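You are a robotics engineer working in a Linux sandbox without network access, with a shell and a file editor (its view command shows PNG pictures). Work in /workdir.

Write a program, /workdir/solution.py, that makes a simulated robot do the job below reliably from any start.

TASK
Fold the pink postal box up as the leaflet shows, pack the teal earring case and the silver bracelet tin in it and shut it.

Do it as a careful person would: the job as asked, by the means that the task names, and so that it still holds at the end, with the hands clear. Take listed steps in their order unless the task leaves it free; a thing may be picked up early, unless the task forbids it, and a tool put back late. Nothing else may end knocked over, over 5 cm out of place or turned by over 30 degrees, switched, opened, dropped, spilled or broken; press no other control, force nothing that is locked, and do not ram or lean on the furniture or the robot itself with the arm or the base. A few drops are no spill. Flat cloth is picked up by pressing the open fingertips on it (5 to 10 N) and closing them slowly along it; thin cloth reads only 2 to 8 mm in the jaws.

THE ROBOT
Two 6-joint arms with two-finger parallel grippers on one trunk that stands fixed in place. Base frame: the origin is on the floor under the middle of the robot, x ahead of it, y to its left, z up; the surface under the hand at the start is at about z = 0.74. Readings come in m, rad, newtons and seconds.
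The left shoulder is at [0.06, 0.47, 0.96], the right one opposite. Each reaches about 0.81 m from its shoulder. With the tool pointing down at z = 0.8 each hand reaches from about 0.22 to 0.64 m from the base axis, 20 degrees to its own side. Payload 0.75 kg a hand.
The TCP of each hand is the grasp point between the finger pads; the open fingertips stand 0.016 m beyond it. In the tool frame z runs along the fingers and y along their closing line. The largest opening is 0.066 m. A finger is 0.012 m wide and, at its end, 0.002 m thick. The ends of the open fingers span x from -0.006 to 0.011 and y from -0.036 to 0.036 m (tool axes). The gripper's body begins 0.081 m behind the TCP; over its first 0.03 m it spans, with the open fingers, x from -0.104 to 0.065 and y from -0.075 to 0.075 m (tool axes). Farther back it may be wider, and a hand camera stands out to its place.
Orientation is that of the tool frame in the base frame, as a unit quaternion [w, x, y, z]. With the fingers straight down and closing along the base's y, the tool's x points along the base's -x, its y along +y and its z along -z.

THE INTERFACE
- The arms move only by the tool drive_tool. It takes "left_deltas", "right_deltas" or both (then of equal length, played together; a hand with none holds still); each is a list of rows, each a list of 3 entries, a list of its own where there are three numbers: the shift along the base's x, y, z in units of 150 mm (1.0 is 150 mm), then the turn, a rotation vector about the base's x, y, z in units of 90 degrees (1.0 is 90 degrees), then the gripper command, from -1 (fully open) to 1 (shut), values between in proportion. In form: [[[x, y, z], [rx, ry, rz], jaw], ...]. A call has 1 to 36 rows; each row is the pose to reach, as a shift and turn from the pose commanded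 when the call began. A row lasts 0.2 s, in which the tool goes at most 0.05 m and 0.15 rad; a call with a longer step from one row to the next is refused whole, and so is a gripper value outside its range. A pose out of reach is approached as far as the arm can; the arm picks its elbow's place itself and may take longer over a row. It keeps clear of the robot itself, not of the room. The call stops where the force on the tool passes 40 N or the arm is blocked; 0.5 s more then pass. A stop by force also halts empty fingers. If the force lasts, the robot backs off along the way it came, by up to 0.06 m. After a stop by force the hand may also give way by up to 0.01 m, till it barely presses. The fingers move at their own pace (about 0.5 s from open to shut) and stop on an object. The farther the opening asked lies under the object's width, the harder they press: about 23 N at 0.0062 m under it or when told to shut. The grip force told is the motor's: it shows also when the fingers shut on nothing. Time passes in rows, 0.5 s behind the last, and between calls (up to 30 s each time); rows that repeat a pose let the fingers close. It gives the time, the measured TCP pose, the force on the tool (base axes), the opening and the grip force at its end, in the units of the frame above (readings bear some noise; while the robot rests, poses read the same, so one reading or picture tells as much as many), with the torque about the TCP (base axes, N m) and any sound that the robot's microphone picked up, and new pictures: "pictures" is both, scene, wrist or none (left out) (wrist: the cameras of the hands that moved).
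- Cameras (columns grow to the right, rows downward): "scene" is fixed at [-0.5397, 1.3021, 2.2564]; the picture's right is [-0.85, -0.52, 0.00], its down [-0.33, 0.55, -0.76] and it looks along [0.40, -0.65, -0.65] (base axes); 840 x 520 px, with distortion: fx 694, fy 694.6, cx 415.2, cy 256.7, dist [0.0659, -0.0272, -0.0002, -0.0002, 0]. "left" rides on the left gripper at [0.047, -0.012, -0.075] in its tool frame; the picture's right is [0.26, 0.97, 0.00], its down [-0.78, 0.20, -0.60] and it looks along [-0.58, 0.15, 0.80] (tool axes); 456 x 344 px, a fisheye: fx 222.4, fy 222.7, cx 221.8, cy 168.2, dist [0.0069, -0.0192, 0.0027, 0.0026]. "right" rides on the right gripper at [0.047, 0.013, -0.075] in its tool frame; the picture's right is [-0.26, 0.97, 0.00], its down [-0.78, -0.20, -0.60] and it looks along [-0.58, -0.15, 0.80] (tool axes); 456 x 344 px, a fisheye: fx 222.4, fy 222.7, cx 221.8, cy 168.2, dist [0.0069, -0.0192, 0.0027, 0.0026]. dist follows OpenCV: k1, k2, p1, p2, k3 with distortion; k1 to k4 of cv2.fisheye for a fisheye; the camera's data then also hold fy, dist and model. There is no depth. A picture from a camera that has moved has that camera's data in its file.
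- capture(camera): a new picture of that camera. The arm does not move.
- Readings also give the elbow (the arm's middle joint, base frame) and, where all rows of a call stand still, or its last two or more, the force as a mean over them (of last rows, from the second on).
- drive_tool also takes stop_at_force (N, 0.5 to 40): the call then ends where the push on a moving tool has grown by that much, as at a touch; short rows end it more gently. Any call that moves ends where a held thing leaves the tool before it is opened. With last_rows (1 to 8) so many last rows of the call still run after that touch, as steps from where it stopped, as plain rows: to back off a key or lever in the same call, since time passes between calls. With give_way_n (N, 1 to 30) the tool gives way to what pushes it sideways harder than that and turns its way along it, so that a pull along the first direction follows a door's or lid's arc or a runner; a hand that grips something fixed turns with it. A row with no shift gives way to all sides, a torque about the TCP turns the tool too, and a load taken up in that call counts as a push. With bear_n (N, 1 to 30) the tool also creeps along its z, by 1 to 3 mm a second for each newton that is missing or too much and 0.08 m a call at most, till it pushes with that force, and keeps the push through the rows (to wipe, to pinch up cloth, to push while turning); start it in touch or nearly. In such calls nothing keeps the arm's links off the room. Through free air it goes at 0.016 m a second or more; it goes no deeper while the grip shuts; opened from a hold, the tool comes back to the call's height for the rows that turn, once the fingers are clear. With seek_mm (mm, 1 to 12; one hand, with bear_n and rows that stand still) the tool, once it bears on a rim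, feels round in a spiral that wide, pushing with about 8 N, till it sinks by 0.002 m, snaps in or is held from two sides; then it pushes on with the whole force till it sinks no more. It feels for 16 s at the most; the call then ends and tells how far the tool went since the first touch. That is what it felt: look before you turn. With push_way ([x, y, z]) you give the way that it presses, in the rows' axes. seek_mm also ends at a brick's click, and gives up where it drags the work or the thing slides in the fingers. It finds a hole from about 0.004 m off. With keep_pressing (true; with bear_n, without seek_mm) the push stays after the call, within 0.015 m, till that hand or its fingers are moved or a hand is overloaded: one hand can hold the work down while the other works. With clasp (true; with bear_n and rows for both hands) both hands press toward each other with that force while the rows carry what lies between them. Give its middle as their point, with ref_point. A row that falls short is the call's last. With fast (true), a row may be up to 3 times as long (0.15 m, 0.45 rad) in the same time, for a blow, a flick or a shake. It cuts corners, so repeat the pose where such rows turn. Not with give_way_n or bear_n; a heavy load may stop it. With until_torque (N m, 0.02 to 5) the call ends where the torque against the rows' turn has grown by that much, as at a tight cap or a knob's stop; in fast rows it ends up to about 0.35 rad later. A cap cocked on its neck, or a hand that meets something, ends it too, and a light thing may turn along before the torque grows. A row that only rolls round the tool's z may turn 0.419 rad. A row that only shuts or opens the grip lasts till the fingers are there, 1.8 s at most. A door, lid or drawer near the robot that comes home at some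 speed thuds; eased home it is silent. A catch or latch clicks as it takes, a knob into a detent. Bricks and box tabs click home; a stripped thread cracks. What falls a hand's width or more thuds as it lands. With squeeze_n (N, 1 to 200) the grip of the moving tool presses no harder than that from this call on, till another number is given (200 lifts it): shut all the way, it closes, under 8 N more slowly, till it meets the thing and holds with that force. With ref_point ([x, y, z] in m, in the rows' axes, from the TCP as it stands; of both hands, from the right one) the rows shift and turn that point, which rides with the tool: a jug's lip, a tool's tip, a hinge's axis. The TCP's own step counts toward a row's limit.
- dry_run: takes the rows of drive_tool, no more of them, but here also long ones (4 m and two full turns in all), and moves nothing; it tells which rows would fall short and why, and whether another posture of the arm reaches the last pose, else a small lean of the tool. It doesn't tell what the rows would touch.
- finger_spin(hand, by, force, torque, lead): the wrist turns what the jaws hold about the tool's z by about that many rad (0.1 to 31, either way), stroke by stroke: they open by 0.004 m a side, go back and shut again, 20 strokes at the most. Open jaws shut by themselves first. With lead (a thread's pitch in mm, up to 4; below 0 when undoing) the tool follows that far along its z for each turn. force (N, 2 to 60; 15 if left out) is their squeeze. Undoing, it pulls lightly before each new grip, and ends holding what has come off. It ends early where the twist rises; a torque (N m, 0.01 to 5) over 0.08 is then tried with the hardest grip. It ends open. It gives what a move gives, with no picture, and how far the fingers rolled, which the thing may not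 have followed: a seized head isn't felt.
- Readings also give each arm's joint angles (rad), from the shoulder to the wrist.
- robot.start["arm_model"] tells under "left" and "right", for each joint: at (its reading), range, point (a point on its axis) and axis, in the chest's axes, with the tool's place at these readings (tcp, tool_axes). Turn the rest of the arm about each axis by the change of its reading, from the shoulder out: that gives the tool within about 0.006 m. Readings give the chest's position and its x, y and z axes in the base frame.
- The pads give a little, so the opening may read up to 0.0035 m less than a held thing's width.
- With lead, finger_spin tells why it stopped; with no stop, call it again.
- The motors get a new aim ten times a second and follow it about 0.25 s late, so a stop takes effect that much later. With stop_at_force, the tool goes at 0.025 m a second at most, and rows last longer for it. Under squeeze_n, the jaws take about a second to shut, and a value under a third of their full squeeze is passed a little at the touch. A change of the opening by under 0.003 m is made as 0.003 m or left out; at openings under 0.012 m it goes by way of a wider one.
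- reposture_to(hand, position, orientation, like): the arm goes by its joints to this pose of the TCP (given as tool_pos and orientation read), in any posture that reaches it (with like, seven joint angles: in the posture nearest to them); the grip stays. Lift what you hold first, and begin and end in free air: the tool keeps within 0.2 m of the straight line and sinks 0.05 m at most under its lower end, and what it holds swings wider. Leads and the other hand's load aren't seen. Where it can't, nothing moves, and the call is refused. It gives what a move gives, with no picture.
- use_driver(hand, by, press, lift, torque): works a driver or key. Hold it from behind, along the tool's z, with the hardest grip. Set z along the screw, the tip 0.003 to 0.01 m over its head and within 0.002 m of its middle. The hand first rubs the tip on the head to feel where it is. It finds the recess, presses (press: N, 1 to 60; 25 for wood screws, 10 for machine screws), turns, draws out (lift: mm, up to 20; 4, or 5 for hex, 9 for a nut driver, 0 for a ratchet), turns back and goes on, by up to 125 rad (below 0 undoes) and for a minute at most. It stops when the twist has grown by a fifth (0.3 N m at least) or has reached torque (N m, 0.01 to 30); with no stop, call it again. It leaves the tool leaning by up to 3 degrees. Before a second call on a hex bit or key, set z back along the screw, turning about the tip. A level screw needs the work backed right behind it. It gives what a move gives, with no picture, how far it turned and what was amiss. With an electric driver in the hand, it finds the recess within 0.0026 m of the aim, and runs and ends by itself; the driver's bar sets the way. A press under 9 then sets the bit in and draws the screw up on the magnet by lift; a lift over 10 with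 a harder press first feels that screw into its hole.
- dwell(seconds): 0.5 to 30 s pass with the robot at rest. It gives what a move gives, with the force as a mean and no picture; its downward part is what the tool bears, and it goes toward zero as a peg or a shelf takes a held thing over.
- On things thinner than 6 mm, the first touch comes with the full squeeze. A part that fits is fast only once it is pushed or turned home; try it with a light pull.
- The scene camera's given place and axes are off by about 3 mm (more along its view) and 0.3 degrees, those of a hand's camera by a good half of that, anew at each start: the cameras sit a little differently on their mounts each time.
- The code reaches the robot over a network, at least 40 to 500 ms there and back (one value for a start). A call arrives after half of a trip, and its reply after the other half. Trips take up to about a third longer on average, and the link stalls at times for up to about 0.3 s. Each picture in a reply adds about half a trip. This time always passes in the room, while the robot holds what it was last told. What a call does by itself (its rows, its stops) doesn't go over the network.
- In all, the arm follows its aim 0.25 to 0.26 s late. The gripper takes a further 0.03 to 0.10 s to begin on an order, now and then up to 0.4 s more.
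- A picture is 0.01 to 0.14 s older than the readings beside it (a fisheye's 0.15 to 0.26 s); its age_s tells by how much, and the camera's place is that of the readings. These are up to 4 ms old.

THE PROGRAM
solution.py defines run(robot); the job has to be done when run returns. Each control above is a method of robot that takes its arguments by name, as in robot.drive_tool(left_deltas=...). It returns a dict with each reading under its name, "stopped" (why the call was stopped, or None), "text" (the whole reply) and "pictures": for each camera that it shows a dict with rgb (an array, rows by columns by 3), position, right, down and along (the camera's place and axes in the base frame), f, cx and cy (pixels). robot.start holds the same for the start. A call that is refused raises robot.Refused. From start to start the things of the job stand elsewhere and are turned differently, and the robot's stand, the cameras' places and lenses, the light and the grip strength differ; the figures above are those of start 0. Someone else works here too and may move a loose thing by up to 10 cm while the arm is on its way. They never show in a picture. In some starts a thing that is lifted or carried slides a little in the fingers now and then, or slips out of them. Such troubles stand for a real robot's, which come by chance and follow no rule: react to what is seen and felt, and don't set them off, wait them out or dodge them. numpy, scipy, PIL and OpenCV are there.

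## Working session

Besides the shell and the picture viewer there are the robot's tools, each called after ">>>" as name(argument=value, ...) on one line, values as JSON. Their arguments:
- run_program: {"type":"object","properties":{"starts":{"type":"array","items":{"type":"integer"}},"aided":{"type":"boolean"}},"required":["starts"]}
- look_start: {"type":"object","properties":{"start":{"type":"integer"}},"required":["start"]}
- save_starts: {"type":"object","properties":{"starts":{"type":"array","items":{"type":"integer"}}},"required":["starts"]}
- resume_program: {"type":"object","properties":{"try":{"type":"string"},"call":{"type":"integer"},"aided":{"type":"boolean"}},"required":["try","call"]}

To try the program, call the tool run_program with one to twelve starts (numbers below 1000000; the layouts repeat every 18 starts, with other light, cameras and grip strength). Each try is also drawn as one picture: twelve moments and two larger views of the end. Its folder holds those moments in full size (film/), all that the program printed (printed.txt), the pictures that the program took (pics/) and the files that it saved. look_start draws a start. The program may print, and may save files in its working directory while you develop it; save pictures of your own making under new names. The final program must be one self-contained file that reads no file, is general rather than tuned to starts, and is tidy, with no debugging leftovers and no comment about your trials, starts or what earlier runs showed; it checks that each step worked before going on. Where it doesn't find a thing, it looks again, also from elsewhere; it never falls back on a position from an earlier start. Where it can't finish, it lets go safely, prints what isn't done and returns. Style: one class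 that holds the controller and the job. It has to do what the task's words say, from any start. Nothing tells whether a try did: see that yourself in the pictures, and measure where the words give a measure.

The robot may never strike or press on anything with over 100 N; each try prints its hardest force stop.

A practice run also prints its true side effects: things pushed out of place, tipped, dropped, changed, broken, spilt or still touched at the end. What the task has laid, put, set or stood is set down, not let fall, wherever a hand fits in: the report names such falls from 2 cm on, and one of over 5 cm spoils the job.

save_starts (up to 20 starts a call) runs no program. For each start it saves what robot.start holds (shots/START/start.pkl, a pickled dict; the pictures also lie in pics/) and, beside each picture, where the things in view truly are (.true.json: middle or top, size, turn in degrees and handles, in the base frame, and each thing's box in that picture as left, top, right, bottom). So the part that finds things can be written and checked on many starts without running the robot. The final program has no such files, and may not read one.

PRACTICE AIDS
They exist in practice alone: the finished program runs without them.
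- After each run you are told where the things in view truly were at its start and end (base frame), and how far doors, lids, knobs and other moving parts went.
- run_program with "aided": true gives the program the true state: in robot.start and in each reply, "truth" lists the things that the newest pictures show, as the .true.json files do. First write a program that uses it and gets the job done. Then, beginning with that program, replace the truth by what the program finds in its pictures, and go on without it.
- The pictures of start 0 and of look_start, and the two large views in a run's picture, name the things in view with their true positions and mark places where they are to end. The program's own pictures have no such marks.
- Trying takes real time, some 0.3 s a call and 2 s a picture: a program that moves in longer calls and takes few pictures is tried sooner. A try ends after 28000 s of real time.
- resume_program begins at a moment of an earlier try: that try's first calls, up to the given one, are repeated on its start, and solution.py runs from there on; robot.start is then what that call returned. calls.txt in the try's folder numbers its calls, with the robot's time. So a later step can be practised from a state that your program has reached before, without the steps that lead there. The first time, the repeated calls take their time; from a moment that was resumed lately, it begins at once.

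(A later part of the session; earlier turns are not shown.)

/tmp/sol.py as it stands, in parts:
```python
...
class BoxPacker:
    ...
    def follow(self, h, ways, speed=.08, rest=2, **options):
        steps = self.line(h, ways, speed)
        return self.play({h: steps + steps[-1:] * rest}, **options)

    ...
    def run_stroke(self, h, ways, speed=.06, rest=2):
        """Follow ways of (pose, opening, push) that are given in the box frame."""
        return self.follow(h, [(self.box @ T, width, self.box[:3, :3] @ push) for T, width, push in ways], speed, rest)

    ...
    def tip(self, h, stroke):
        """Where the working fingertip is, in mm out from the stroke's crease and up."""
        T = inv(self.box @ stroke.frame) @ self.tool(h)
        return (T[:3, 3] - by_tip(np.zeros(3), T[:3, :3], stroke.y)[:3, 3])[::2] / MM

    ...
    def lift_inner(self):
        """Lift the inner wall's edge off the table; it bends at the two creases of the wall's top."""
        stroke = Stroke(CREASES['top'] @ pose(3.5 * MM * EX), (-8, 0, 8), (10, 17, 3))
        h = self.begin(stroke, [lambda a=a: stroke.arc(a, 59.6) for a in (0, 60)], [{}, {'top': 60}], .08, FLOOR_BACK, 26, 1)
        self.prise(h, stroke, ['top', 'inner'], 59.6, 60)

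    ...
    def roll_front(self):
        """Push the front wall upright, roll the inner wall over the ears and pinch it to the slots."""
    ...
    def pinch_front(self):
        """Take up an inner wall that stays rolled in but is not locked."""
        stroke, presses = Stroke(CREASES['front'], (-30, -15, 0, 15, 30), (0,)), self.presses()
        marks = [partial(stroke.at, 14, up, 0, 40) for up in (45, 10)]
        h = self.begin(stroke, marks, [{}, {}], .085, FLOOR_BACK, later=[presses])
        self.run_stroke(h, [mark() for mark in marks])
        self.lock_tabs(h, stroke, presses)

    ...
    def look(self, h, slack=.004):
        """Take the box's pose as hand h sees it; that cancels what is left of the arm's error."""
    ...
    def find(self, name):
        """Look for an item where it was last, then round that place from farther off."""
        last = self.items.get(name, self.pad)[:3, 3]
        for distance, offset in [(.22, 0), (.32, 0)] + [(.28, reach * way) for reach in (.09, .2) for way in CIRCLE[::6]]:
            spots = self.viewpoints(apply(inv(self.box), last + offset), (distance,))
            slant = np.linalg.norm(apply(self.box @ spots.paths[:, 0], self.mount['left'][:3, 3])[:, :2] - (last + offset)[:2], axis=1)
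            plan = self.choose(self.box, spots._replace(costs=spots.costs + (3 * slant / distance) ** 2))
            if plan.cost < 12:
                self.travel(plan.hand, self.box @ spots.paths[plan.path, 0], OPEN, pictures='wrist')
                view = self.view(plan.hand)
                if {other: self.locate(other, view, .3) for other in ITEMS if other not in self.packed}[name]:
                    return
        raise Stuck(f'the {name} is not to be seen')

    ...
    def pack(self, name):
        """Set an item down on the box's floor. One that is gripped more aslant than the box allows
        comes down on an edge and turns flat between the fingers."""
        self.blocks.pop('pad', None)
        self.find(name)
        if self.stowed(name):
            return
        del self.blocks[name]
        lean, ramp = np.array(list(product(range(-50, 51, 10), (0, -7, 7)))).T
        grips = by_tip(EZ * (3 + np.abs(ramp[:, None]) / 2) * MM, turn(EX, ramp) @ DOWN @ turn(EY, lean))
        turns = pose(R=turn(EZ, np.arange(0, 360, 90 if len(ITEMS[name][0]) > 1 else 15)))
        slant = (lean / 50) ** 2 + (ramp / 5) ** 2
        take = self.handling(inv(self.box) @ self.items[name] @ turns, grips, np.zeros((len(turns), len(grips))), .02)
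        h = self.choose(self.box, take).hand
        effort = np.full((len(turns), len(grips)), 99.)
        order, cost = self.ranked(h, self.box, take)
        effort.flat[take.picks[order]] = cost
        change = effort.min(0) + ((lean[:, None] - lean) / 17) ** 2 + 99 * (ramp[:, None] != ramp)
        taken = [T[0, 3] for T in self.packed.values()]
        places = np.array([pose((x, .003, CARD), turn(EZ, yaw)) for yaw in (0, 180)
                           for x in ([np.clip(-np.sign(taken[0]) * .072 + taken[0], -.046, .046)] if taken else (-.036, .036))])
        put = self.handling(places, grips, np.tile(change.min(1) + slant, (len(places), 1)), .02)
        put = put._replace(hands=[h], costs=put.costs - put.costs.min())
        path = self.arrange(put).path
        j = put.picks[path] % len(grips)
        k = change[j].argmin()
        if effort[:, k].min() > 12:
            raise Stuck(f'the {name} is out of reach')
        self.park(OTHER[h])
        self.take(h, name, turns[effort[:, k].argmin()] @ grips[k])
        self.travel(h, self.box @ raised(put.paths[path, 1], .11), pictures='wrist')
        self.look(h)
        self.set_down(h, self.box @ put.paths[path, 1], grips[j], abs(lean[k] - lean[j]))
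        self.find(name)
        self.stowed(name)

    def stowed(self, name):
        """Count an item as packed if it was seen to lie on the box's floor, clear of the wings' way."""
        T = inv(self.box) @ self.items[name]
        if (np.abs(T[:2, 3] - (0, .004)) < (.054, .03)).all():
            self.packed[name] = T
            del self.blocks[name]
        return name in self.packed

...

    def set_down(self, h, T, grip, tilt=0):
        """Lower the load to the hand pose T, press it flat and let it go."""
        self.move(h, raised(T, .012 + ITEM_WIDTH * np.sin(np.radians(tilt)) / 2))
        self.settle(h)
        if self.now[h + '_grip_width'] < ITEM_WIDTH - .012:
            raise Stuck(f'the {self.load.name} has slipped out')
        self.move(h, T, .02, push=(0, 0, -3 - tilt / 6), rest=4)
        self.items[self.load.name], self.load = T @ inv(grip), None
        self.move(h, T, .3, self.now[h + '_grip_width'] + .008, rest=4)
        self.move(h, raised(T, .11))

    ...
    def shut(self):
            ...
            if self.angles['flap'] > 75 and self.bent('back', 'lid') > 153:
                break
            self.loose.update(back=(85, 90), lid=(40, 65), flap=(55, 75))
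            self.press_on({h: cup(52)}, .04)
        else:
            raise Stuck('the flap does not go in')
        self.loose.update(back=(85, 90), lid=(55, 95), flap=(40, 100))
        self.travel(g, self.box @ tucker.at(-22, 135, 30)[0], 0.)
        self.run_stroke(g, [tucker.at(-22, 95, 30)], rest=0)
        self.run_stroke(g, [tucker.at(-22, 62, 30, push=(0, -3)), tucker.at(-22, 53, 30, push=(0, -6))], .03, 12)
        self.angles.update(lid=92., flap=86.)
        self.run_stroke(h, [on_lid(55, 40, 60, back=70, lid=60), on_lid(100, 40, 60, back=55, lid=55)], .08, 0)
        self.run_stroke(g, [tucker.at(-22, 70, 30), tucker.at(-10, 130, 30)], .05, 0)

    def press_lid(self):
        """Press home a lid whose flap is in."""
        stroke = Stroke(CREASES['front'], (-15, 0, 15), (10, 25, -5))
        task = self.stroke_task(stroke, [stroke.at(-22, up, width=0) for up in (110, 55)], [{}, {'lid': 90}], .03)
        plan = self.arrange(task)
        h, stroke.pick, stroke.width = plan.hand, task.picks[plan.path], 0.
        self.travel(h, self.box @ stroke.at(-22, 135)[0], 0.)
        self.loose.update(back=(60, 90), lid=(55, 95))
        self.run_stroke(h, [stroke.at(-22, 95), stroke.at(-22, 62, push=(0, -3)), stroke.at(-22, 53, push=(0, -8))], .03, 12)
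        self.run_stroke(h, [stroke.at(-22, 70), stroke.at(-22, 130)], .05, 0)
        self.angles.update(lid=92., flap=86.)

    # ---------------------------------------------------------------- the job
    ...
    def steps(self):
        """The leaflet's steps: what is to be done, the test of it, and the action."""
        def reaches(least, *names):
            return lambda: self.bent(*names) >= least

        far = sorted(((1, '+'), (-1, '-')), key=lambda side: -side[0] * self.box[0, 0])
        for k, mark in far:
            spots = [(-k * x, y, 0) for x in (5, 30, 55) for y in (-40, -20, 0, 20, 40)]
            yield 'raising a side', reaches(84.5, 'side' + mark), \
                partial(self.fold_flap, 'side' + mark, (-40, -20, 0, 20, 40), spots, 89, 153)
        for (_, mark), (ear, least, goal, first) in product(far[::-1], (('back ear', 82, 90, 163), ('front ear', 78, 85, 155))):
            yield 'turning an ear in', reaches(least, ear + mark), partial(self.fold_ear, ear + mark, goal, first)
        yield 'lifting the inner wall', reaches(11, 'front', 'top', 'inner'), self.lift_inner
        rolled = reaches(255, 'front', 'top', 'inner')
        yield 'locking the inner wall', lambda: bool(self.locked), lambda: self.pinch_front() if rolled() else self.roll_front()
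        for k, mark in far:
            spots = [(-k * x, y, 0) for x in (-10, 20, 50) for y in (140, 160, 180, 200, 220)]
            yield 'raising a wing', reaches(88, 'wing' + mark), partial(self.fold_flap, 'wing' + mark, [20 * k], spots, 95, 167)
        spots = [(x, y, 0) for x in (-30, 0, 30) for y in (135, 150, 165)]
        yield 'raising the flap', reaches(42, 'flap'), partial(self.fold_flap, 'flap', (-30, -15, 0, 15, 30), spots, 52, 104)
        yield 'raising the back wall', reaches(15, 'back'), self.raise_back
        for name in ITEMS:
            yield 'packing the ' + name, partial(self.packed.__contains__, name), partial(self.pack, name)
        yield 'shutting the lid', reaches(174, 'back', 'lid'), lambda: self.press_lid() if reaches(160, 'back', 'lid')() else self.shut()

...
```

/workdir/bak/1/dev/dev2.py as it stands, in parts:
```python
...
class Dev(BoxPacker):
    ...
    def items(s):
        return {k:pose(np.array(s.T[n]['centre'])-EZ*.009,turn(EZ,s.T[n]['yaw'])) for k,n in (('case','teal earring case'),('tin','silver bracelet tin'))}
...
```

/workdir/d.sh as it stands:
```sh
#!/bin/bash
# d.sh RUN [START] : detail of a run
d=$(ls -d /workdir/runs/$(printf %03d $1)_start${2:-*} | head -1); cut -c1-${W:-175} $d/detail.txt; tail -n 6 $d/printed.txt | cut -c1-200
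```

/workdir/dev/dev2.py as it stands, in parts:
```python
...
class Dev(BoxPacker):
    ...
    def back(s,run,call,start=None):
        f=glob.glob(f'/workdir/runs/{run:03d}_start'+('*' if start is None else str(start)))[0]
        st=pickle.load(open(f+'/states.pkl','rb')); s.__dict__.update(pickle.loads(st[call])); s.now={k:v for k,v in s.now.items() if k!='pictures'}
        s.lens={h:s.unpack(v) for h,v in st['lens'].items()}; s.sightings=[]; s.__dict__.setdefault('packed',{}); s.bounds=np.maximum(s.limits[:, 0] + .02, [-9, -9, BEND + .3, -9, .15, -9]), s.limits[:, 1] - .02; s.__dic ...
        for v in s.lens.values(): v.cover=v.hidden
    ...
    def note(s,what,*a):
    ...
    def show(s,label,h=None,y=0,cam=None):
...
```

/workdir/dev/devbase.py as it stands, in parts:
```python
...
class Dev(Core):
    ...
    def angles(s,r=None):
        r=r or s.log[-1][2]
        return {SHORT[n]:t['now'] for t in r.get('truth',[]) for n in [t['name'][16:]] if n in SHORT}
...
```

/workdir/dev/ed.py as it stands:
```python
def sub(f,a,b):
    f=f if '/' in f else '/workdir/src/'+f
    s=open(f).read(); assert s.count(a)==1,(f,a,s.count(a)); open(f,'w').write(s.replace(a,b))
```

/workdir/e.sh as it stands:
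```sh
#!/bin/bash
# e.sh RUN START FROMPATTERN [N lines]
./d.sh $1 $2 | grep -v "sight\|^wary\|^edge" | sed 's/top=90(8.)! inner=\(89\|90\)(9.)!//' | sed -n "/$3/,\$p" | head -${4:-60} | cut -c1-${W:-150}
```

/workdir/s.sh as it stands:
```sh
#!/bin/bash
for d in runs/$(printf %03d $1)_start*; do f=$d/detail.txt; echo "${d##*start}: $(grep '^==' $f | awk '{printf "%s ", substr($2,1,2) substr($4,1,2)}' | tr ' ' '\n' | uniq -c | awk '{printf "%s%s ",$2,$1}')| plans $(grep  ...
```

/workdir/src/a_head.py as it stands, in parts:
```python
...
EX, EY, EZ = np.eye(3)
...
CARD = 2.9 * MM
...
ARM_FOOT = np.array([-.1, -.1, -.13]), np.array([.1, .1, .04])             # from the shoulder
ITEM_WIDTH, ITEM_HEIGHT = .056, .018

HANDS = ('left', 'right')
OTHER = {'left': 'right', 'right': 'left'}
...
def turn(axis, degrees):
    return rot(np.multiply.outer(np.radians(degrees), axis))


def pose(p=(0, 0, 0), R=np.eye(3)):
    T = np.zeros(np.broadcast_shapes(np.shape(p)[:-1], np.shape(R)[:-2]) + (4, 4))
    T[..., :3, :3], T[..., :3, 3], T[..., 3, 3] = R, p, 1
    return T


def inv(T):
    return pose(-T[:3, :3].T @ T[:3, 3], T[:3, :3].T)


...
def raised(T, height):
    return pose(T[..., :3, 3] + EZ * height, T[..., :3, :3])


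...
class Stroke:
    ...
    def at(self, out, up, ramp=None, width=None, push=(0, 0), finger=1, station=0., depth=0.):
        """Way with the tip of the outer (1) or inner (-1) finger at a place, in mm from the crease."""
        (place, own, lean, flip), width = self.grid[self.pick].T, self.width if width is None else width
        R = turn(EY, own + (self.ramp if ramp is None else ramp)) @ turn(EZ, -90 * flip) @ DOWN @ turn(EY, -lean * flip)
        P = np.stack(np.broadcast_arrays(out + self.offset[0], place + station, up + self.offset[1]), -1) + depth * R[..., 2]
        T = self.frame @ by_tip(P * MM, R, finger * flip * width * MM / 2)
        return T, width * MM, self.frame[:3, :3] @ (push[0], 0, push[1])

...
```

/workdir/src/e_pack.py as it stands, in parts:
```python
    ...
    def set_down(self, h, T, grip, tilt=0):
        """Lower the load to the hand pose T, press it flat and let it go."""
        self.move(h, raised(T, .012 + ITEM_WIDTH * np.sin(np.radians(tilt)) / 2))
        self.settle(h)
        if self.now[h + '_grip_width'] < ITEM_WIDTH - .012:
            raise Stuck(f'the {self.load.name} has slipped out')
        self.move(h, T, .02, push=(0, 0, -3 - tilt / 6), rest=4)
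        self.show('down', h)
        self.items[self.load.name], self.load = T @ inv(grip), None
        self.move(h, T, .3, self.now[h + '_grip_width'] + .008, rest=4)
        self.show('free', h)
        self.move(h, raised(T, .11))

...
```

```bash
cd /workdir; cat > /tmp/x.py <<'E'
from ed import sub
sub('e_pack.py','''        """Look for an item where it was last, then round that place from farther off."""''','''        """Look for an item where it was last, then round that place from farther off. Returns the hand that sees it."""''')
sub('e_pack.py','''if other not in self.packed}[name]:
                    return
''','''if other not in self.packed}[name]:
                    return plan.hand
''')
sub('e_pack.py','''        self.find(name)
        if self.stowed(name):
            return
''','''        if self.stowed(name):
            return
''')
sub('e_pack.py','''        taken = [T[0, 3] for T in self.packed.values()]
        places = np.array([pose((x, .003, CARD), turn(EZ, yaw)) for yaw in (0, 180)
                           for x in ([np.clip(-np.sign(taken[0]) * .072 + taken[0], -.046, .046)] if taken else (-.036, .036))])
''','''        beside = [-np.sign(T[0, 3]) * np.clip(ITEM_WIDTH + .011 - abs(T[0, 3]), BERTH, .046) for T in self.packed.values()]
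        places = np.array([pose((x, .003, CARD), turn(EZ, yaw)) for yaw in (0, 180) for x in beside or (-BERTH, BERTH)])
''')
sub('e_pack.py','''        j = put.picks[path] % len(grips)
''','''        place, j = divmod(put.picks[path], len(grips))
        x = places[place, 0, 3]
''')
sub('e_pack.py','''        self.set_down(h, self.box @ put.paths[path, 1], grips[j], abs(lean[k] - lean[j]))
        self.find(name)
        self.stowed(name)
''','''        self.set_down(h, self.box @ put.paths[path, 1], grips[j], abs(lean[k] - lean[j]), self.box[:3, 0] * (np.sign(x) * BERTH - x))
        self.stowed(name)
''')
sub('e_pack.py','''        """Count an item as packed if it was seen to lie on the box's floor, clear of the wings' way."""
        T = inv(self.box) @ self.items[name]
        if (np.abs(T[:2, 3] - (0, .004)) < (.054, .03)).all():
''','''        """Look for an item, and count it as packed if it lies on the box's floor, clear of the wings' and the flap's way."""
        h = self.find(name)
        if np.linalg.norm((self.items[name] - self.box)[:2, 3]) < .08:
            self.look(h)
        T = inv(self.box) @ self.items[name]
        if (np.abs(T[:2, 3] - (0, .006)) < (.041, .021)).all():
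''')
sub('e_pack.py','''    def set_down(self, h, T, grip, tilt=0):
        """Lower the load to the hand pose T, press it flat and let it go."""''','''    def set_down(self, h, T, grip, tilt=0, shift=np.zeros(3)):
        """Lower the load to the hand pose T, press it flat, shift it just above the ground and let it go."""''')
sub('e_pack.py','''        self.show('down', h)
''','''        if np.linalg.norm(shift) > .002:
            ways, T = (raised(T, .003), pose(shift) @ raised(T, .003)), pose(shift) @ T
            self.follow(h, [(U, 0., np.zeros(3)) for U in ways] + [(T, 0., -2 * EZ)], .02, 3)
        self.show('down', h)
''')
sub('a_head.py','''ITEM_WIDTH, ITEM_HEIGHT = .056, .018
''','''ITEM_WIDTH, ITEM_HEIGHT = .056, .018
BERTH = .03                                                                # from the box's middle to a packed item's
''')
sub('e_shut.py','''        self.run_stroke(g, [tucker.at(-22, 95, 30)], rest=0)
        self.run_stroke(g, [tucker.at(-22, 62, 30, push=(0, -3)), tucker.at(-22, 53, 30, push=(0, -6))], .03, 12)
        self.angles.update(lid=92., flap=86.)
''','''        tucker.ramp = 30.
        self.press_home(g, tucker)
''')
sub('e_shut.py','''        self.run_stroke(g, [tucker.at(-22, 70, 30), tucker.at(-10, 130, 30)], .05, 0)
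''','''        self.run_stroke(g, [tucker.at(-22, 70), tucker.at(-10, 130)], .05, 0)

    def press_home(self, h, stroke):
        """Press the lid down a little at a time, but not against something that holds it back."""
        self.run_stroke(h, [stroke.at(-22, 95)], rest=0)
        for up, force, rest in ((72, 2, 2), (64, 3, 2), (59, 4, 2), (53, 6, 12)):
            self.run_stroke(h, [stroke.at(-22, up, push=(0, -force))], .03, rest)
            self.note('lag', up, round(self.tip(h, stroke)[1] - up), fmt(self.now[h + '_contact_force']))
            if self.tip(h, stroke)[1] > up + 9:
                break
        self.angles.update(lid=92., flap=86.)
''')
sub('e_shut.py','''        self.run_stroke(h, [stroke.at(-22, 95), stroke.at(-22, 62, push=(0, -3)), stroke.at(-22, 53, push=(0, -8))], .03, 12)
        self.run_stroke(h, [stroke.at(-22, 70), stroke.at(-22, 130)], .05, 0)
        self.angles.update(lid=92., flap=86.)
''','''        self.press_home(h, stroke)
        self.run_stroke(h, [stroke.at(-22, 70), stroke.at(-22, 130)], .05, 0)
''')
sub('f_job.py','''        yield 'lifting the inner wall', reaches(11, 'front', 'top', 'inner'), self.lift_inner
        rolled = reaches(255, 'front', 'top', 'inner')
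        yield 'locking the inner wall', lambda: bool(self.locked), lambda: self.pinch_front() if rolled() else self.roll_front()
''','''        lifted, rolled = (reaches(least, 'front', 'top', 'inner') for least in (11, 255))
        yield 'lifting the inner wall', lifted, self.lift_inner
        yield 'locking the inner wall', lambda: bool(self.locked), \\
            lambda: self.pinch_front() if rolled() else self.roll_front() if lifted() else self.lift_inner()
''')
sub('f_job.py',"reaches(174, 'back', 'lid')","reaches(176, 'back', 'lid')")
E
PYTHONPATH=dev python3 /tmp/x.py; python3 dev/assemble.py /tmp/sol.py; ./s.sh 90; ./e.sh 90 27 "== lock" 45
```

```text
1726 lines
26: rasi2 tuea6 loin5 | plans 3.3 3.3 3.1 4.0 | slides 3 | END 467 t 1403.4 real 939
27: rasi2 tuea4 liin1 loin2 rawi2 rafl1 raba1 paea1 pabr1 shli1 | plans 3.9 4.4 3.7 | slides 6 | END 481 t 1432.2 real 895
30: rasi2 tuea5 liin1 loin1 rawi2 rafl1 raba1 paea1 pabr1 shli1 | plans | slides 8 | END 532 t 1617.3 real 976
32: rasi2 tuea4 liin1 loin1 rawi2 rafl1 raba1 paea1 pabr1 shli1 | plans | slides 8 | END 494 t 1444.4 real 858
33: rasi2 tuea4 liin1 loin1 rawi2 rafl1 raba1 paea1 pabr1 shli3 | plans 5.0 3.1 | slides 8 | END 528 t 1532.2 real 947
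34: rasi2 tuea4 liin1 loin1 rawi2 rafl1 raba1 paea1 pabr1 shli1 | plans 4.5 | slides 13 | END 580 t 1794.7 real 1051
35: rasi2 tuea4 liin1 loin1 rawi2 rafl1 raba1 paea1 pabr2 shli1 | plans 4.5 3.8 | slides 12 | END 582 t 1668.6 real 984
== locking the inner wall #237 t=758 real=473
plan left 3.9 at 0.40,0.07,182
  stroke -30,0,-20,1 hold -1,17 z -0.1,-0.6,-0.8
  look #239 r sh 0.64 n 140 err -4,2,1,-0.4 
   >> 241 stopped in row 7 (right hand): the force on the tool passed its limit at 40 N (the readings are from after the stop); the commanded pose is 
RECOVER 241 None []
  inspect #251  sh 0.83 n 481 err -4,4,0,-0.3 top=9(16)! inner=9(1)!
== locking the inner wall #251 t=790 real=493
plan left 4.4 at 0.39,0.07,181
  stroke -30,0,-20,1 hold -0,34 z -0.1,-0.4,-0.9
  look #253 r sh 0.80 n 131 err -2,3,1,0.0 
  look #257 l sh 0.80 n 158 err -4,2,1,0.1 
  stroke 0 hold 61,-54 z -0.2,-0.3,-0.9
  look #279 r sh 0.84 n 47 err -3,1,-1,-0.3 
   >> 285 heard: click, click
  inspect #293  sh 0.80 n 488 err -3,3,0,-0.2 
== raising a wing #293 t=875 real=541
plan right 0.6 at 0.39,0.06,180
  stroke -20,10,-15,1 hold 50,161 z -0.5,0.2,-0.8
  look #295 l sh 0.82 n 100 err -3,2,-1,-0.3 
  look #298 r sh 0.82 n 77 err -2,3,-0,-0.0 
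  look #305 r sh 0.79 n 78 err -2,3,-1,0.1 w-=28(29)
reached #308 168 0 0,-1,-0
  inspect #314  sh 0.80 n 453 err -1,2,0,0.2  w-=97(97)
== raising a wing #314 t=932 real=577
slide #314 left 0.0 by -0.02,-0.00,36
  look #316 l sh 0.85 n 60 err -3,3,0,-0.5 
  inspect #324  sh 0.78 n 485 err -2,4,0,-0.4 top=90(80)! inner=90(100)!
plan right 0.7 at 0.37,0.06,213
  stroke 20,10,30,1 hold -19,140 z 0.1,0.4,-0.9
  look #326 l sh 0.86 n 107 err -0,4,-1,-0.0 
  look #331 r sh 0.75 n 118 err -1,1,1,-0.9 
  look #338 r sh 0.69 n 119 err -2,5,2,-0.9 w+=47(32)!
reached #341 167 0 6,3,1
  inspect #347  sh 0.80 n 482 err -2,5,0,-0.2 top=90(80)! inner=90(100)! w+=93(94)
== raising the flap #347 t=1041 real=650
plan right 3.7 at 0.37,0.06,214
  stroke -30,17,-15,-1 hold 1,135 z 0.2,0.3,-0.9
  look #349 l sh 0.86 n 115 err -0,3,-0,-0.1 
  look #354 r sh 0.84 n 60 err -1,5,-1,-0.2 
  look #361 r sh 1.00 n 42 err 1,5,-1,0.2 flap=4(3)
  look #369 r sh 0.85 n 69 err -0,6,-0,-0.3 flap=37(37)
reached #372 89 0 7,2,-2
reached #373 99 8 5,-0,-2
reached #374 102 12 6,1,-2
```

```bash
cd /workdir; for s in 34 35; do echo $s; grep -E "^(==|slide|plan)" runs/090_start$s/detail.txt | cut -c1-70 | sed 's/ t=.*//' | tr '\n' '|' | sed 's/|==/\n==/g'; echo; done
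```

```text
34
== raising a side #22|plan left 1.4 at 0.35,0.16,224
== raising a side #45|slide #45 left 0.0 by 0.02,0.03,-84|plan left 1.7 at 0.37,0.18,140
== turning an ear in #80|slide #80 left 0.0 by -0.00,-0.03,-96|plan left 0.7 at 0.37,0.15,43
== turning an ear in #116|slide #116 left 0.0 by 0.02,-0.03,24|plan left 0.3 at 0.38,0.12,66
== turning an ear in #152|slide #152 left 0.0 by -0.00,-0.03,-36|plan left 1.0 at 0.38,0.10,30
== turning an ear in #185|plan right 4.5 at 0.38,0.10,30
== lifting the inner wall #206|plan right 0.2 at 0.38,0.09,31
== locking the inner wall #235|slide #235 left 0.0 by 0.04,-0.09,-72|plan right 2.4 at 0.42,0.01,319
== raising a wing #304|slide #304 left 0.1 by -0.08,0.12,-60|plan left 0.8 at 0.35,0.13,261
== raising a wing #340|slide #340 left 0.0 by -0.02,0.03,-36|plan right 2.6 at 0.32,0.16,224
== raising the flap #375|slide #375 left 0.0 by 0.02,-0.00,-60|slide #387 left 0.0 by 0.14,-0.06,-12|plan right 2.4 at 0.48,0.11,154
== raising the back wall #422|slide #422 left 0.0 by -0.14,0.03,60|slide #434 left 0.0 by -0.02,-0.00,72|plan left 0.3 at 0.32,0.15,287
== packing the earring case #463|slide #464 left 0.2 by -0.00,-0.00,-24|plan right 1.2 at 0.31,0.15,263
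== packing the bracelet tin #498|plan right 1.8 at 0.31,0.15,263
== shutting the lid #524|slide #524 left 0.5 by 0.04,-0.00,-60|plan right 0.2 at 0.35,0.15,202|
35
== raising a side #25|slide #25 left 0.0 by 0.04,-0.06,0|plan left 1.3 at 0.35,0.21,201
== raising a side #62|slide #62 left 0.0 by 0.06,-0.06,-36|plan left 2.0 at 0.40,0.15,166
== turning an ear in #96|plan left 2.0 at 0.40,0.14,165
== turning an ear in #116|plan left 0.7 at 0.40,0.14,166
== turning an ear in #139|slide #139 left 0.0 by -0.00,-0.09,-24|slide #149 left 0.0 by 0.02,-0.03,12|plan right 1.0 at 0.42,0.02,153
== turning an ear in #183|slide #183 left 0.0 by -0.02,0.06,12|plan left 0.8 at 0.40,0.08,164
== lifting the inner wall #216|plan left 0.2 at 0.40,0.08,164
== locking the inner wall #237|slide #237 left 0.1 by -0.06,-0.00,24|plan left 4.5 at 0.34,0.08,186
== raising a wing #294|slide #294 left 0.0 by 0.02,-0.00,-12|plan right 1.0 at 0.36,0.08,172
== raising a wing #327|slide #327 left 0.0 by -0.02,0.03,24|plan right 1.1 at 0.34,0.11,193
== raising the flap #368|plan right 3.8 at 0.34,0.11,194
== raising the back wall #392|slide #392 left 0.0 by -0.02,-0.03,12|plan right 0.4 at 0.32,0.08,206
== packing the earring case #424|plan right 1.0 at 0.32,0.08,206
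== packing the bracelet tin #448|slide #449 left 0.0 by 0.08,-0.00,0|plan right 0.7 at 0.40,0.09,206
== packing the bracelet tin #491|slide #492 left 0.8 by 0.08,-0.18,-48|plan right 0.0 at 0.45,-0.04,131
== shutting the lid #528|slide #528 left 0.3 by 0.02,-0.00,48|plan right 0.0 at 0.47,-0.05,177|
```

```bash
cd /workdir; python3 dev/fo.py 90 27 r 237-243; python3 dev/fo.py 90 27 r 252-257; grep -n "" runs/090_start27/calls.txt | sed -n 238,246p | cut -c1-200; cat dev/fo.py; ./e.sh 90 35 "== packing the brac" 40
```

```text
238 dri tip -64,70,96 z -0.0,-0.8,-0.6 w 66 F 2,1,-0 Fo 2,1,-1 
239 dri tip -1,17,86 z -0.1,-0.5,-0.8 w 0 F -2,-2,-2 Fo 2,1,-2 
240 dri tip -1,16,17 z -0.1,-0.5,-0.8 w 0 F -2,-2,-0 Fo 2,1,-0 
241 dri tip -2,16,8 z -0.1,-0.6,-0.8 w 0 F -3,-3,-0 Fo 0,-1,-1 STOP
242 rep tip -2,16,8 z -0.1,-0.6,-0.8 w 0 F -4,-2,-1 Fo -1,0,-2 
243 rep tip -1,17,8 z -0.1,-0.6,-0.8 w 0 F 1,1,-0 Fo -0,1,-2 
252 dri tip -21,76,124 z 0.4,-0.7,-0.6 w 66 F -3,-3,-1 Fo 1,1,1 
253 dri tip 1,34,83 z -0.1,-0.4,-0.9 w 0 F -2,-3,-1 Fo 0,0,1 
254 dri tip 2,36,12 z -0.1,-0.4,-0.9 w 0 F 5,5,0 Fo 1,1,1 
255 dri tip -1,33,12 z -0.1,-0.4,-0.9 w 0 F -2,-2,-1 Fo 1,1,1 
256 dri tip -2,31,3 z -0.1,-0.4,-0.9 w 0 F -5,-7,16 Fo 0,1,1 
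257 dri tip -2,32,3 z -0.1,-0.4,-0.9 w 0 F -5,-7,16 Fo 2,0,-1 
238:238 764.6 s drive_tool
239:239 768.6 s drive_tool
240:240 770.7 s drive_tool
241:241 772.6 s drive_tool
242:242 773.4 s reposture_to
243:243 774.2 s reposture_to
244:244 775.6 s drive_tool
245:245 778.8 s drive_tool
246:246 779.6 s reposture_to
import sys; sys.path.insert(0,'/workdir/dev')
from dev2 import *
run,start,h=int(sys.argv[1]),sys.argv[2],sys.argv[3]; h={'l':'left','r':'right'}[h]
log,_=pickle.load(open(f'/workdir/runs/{run:03d}_start{start}/log.pkl','rb'))
for rng in sys.argv[4:]:
    a,b=map(int,rng.split('-'))
    for name,_,r,e in log[1:]:
        if a<=e['n']<=b and name!='capture' and 'left_tool_pos' in r:
            B=e['box']; T=inv(B)@e['tool'][h]; C=inv(B)@e['cmd'][h]
            print(e['n'],name[:3],'tip',fmt(apply(T,EZ*TIP)*1e3),'z',fmt(T[:3,2],1),'w',round(r[h+'_grip_width']*1e3),'F',fmt(B[:3,:3].T@r[h+'_contact_force']),'Fo',fmt(B[:3,:3].T@r[OTHER[h]+'_contact_force']),'STOP'*bool(r['stopped']))
== packing the bracelet tin #448 t=1326 real=805
  locate #449  tin 0.61 at 0.623,-0.061 err -2,-5,30
slide #449 left 0.0 by 0.08,-0.00,0
  look #451 l sh 0.84 n 65 err -0,2,-1,-0.7 
  inspect #462  sh 0.86 n 504 err 1,4,0,-0.6 
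plan right 0.7 at 0.40,0.09,206
pack #462 right 40 20 0 0.3959431108507184
  locate #464  tin 0.74 at 0.624,-0.060 err -1,-4,30
  look #473 r sh 0.00 n 11 err -37,54,-0,26.4 
other #473 0.75 563 [-0.036  0.053]
RECOVER 473 None []
  inspect #491  sh 0.81 n 514 err -1,3,0,-0.8  flap=44(47)
== packing the bracelet tin #491 t=1435 real=864
  locate #492  tin 0.59 at 0.625,-0.058 err -1,-5,30
slide #492 left 0.8 by 0.08,-0.18,-48
  look #494 l sh 0.86 n 59 err -2,2,-1,-0.7 
  inspect #504  sh 0.69 n 548 err -4,2,0,-0.7  flap=43(47)
plan right 0.0 at 0.45,-0.04,131
pack #504 right 40 20 0 0.504130063017765
  locate #507  tin 0.84 at 0.626,-0.058 err -0,-5,30
  look #516 r sh 0.83 n 111 err -1,0,-0,-0.5 
  locate #523  tin 0.52 at 0.428,-0.016 err -2,-4,4
  inspect #528  sh 0.76 n 606 err -3,2,0,-0.5 
== shutting the lid #528 t=1543 real=912
slide #528 left 0.3 by 0.02,-0.00,48
  look #530 l sh 0.82 n 55 err -2,2,-1,-0.6 
  inspect #540  sh 0.76 n 591 err 1,5,0,-0.3 
plan right 0.0 at 0.47,-0.05,177
shut #540 right [ 0.  0.  0. -1.] [0. 0. 0. 1.]
  look #541 l sh 0.79 n 187 err 0,4,-1,-0.7 
lack #546 l2,1,1 r-2,1,-2
lack #547 l2,2,2 r2,2,-1
lack #548 l1,2,1 r-3,-1,1
lack #549 l0,4,2 r3,-2,-1
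lack #550 l4,2,-1 r2,-4,2
lack #551 l2,3,0 r-2,0,-0
lack #552 l1,2,0 r-1,1,1
lack #553 l-0,0,-0 r-1,0,0
  inspect #557  sh 0.81 n 172 err 1,5,0,-0.8  back=91(90) lid=53(54) flap=47(47) eB-=88(91)
lack #562 l0,0,1
```

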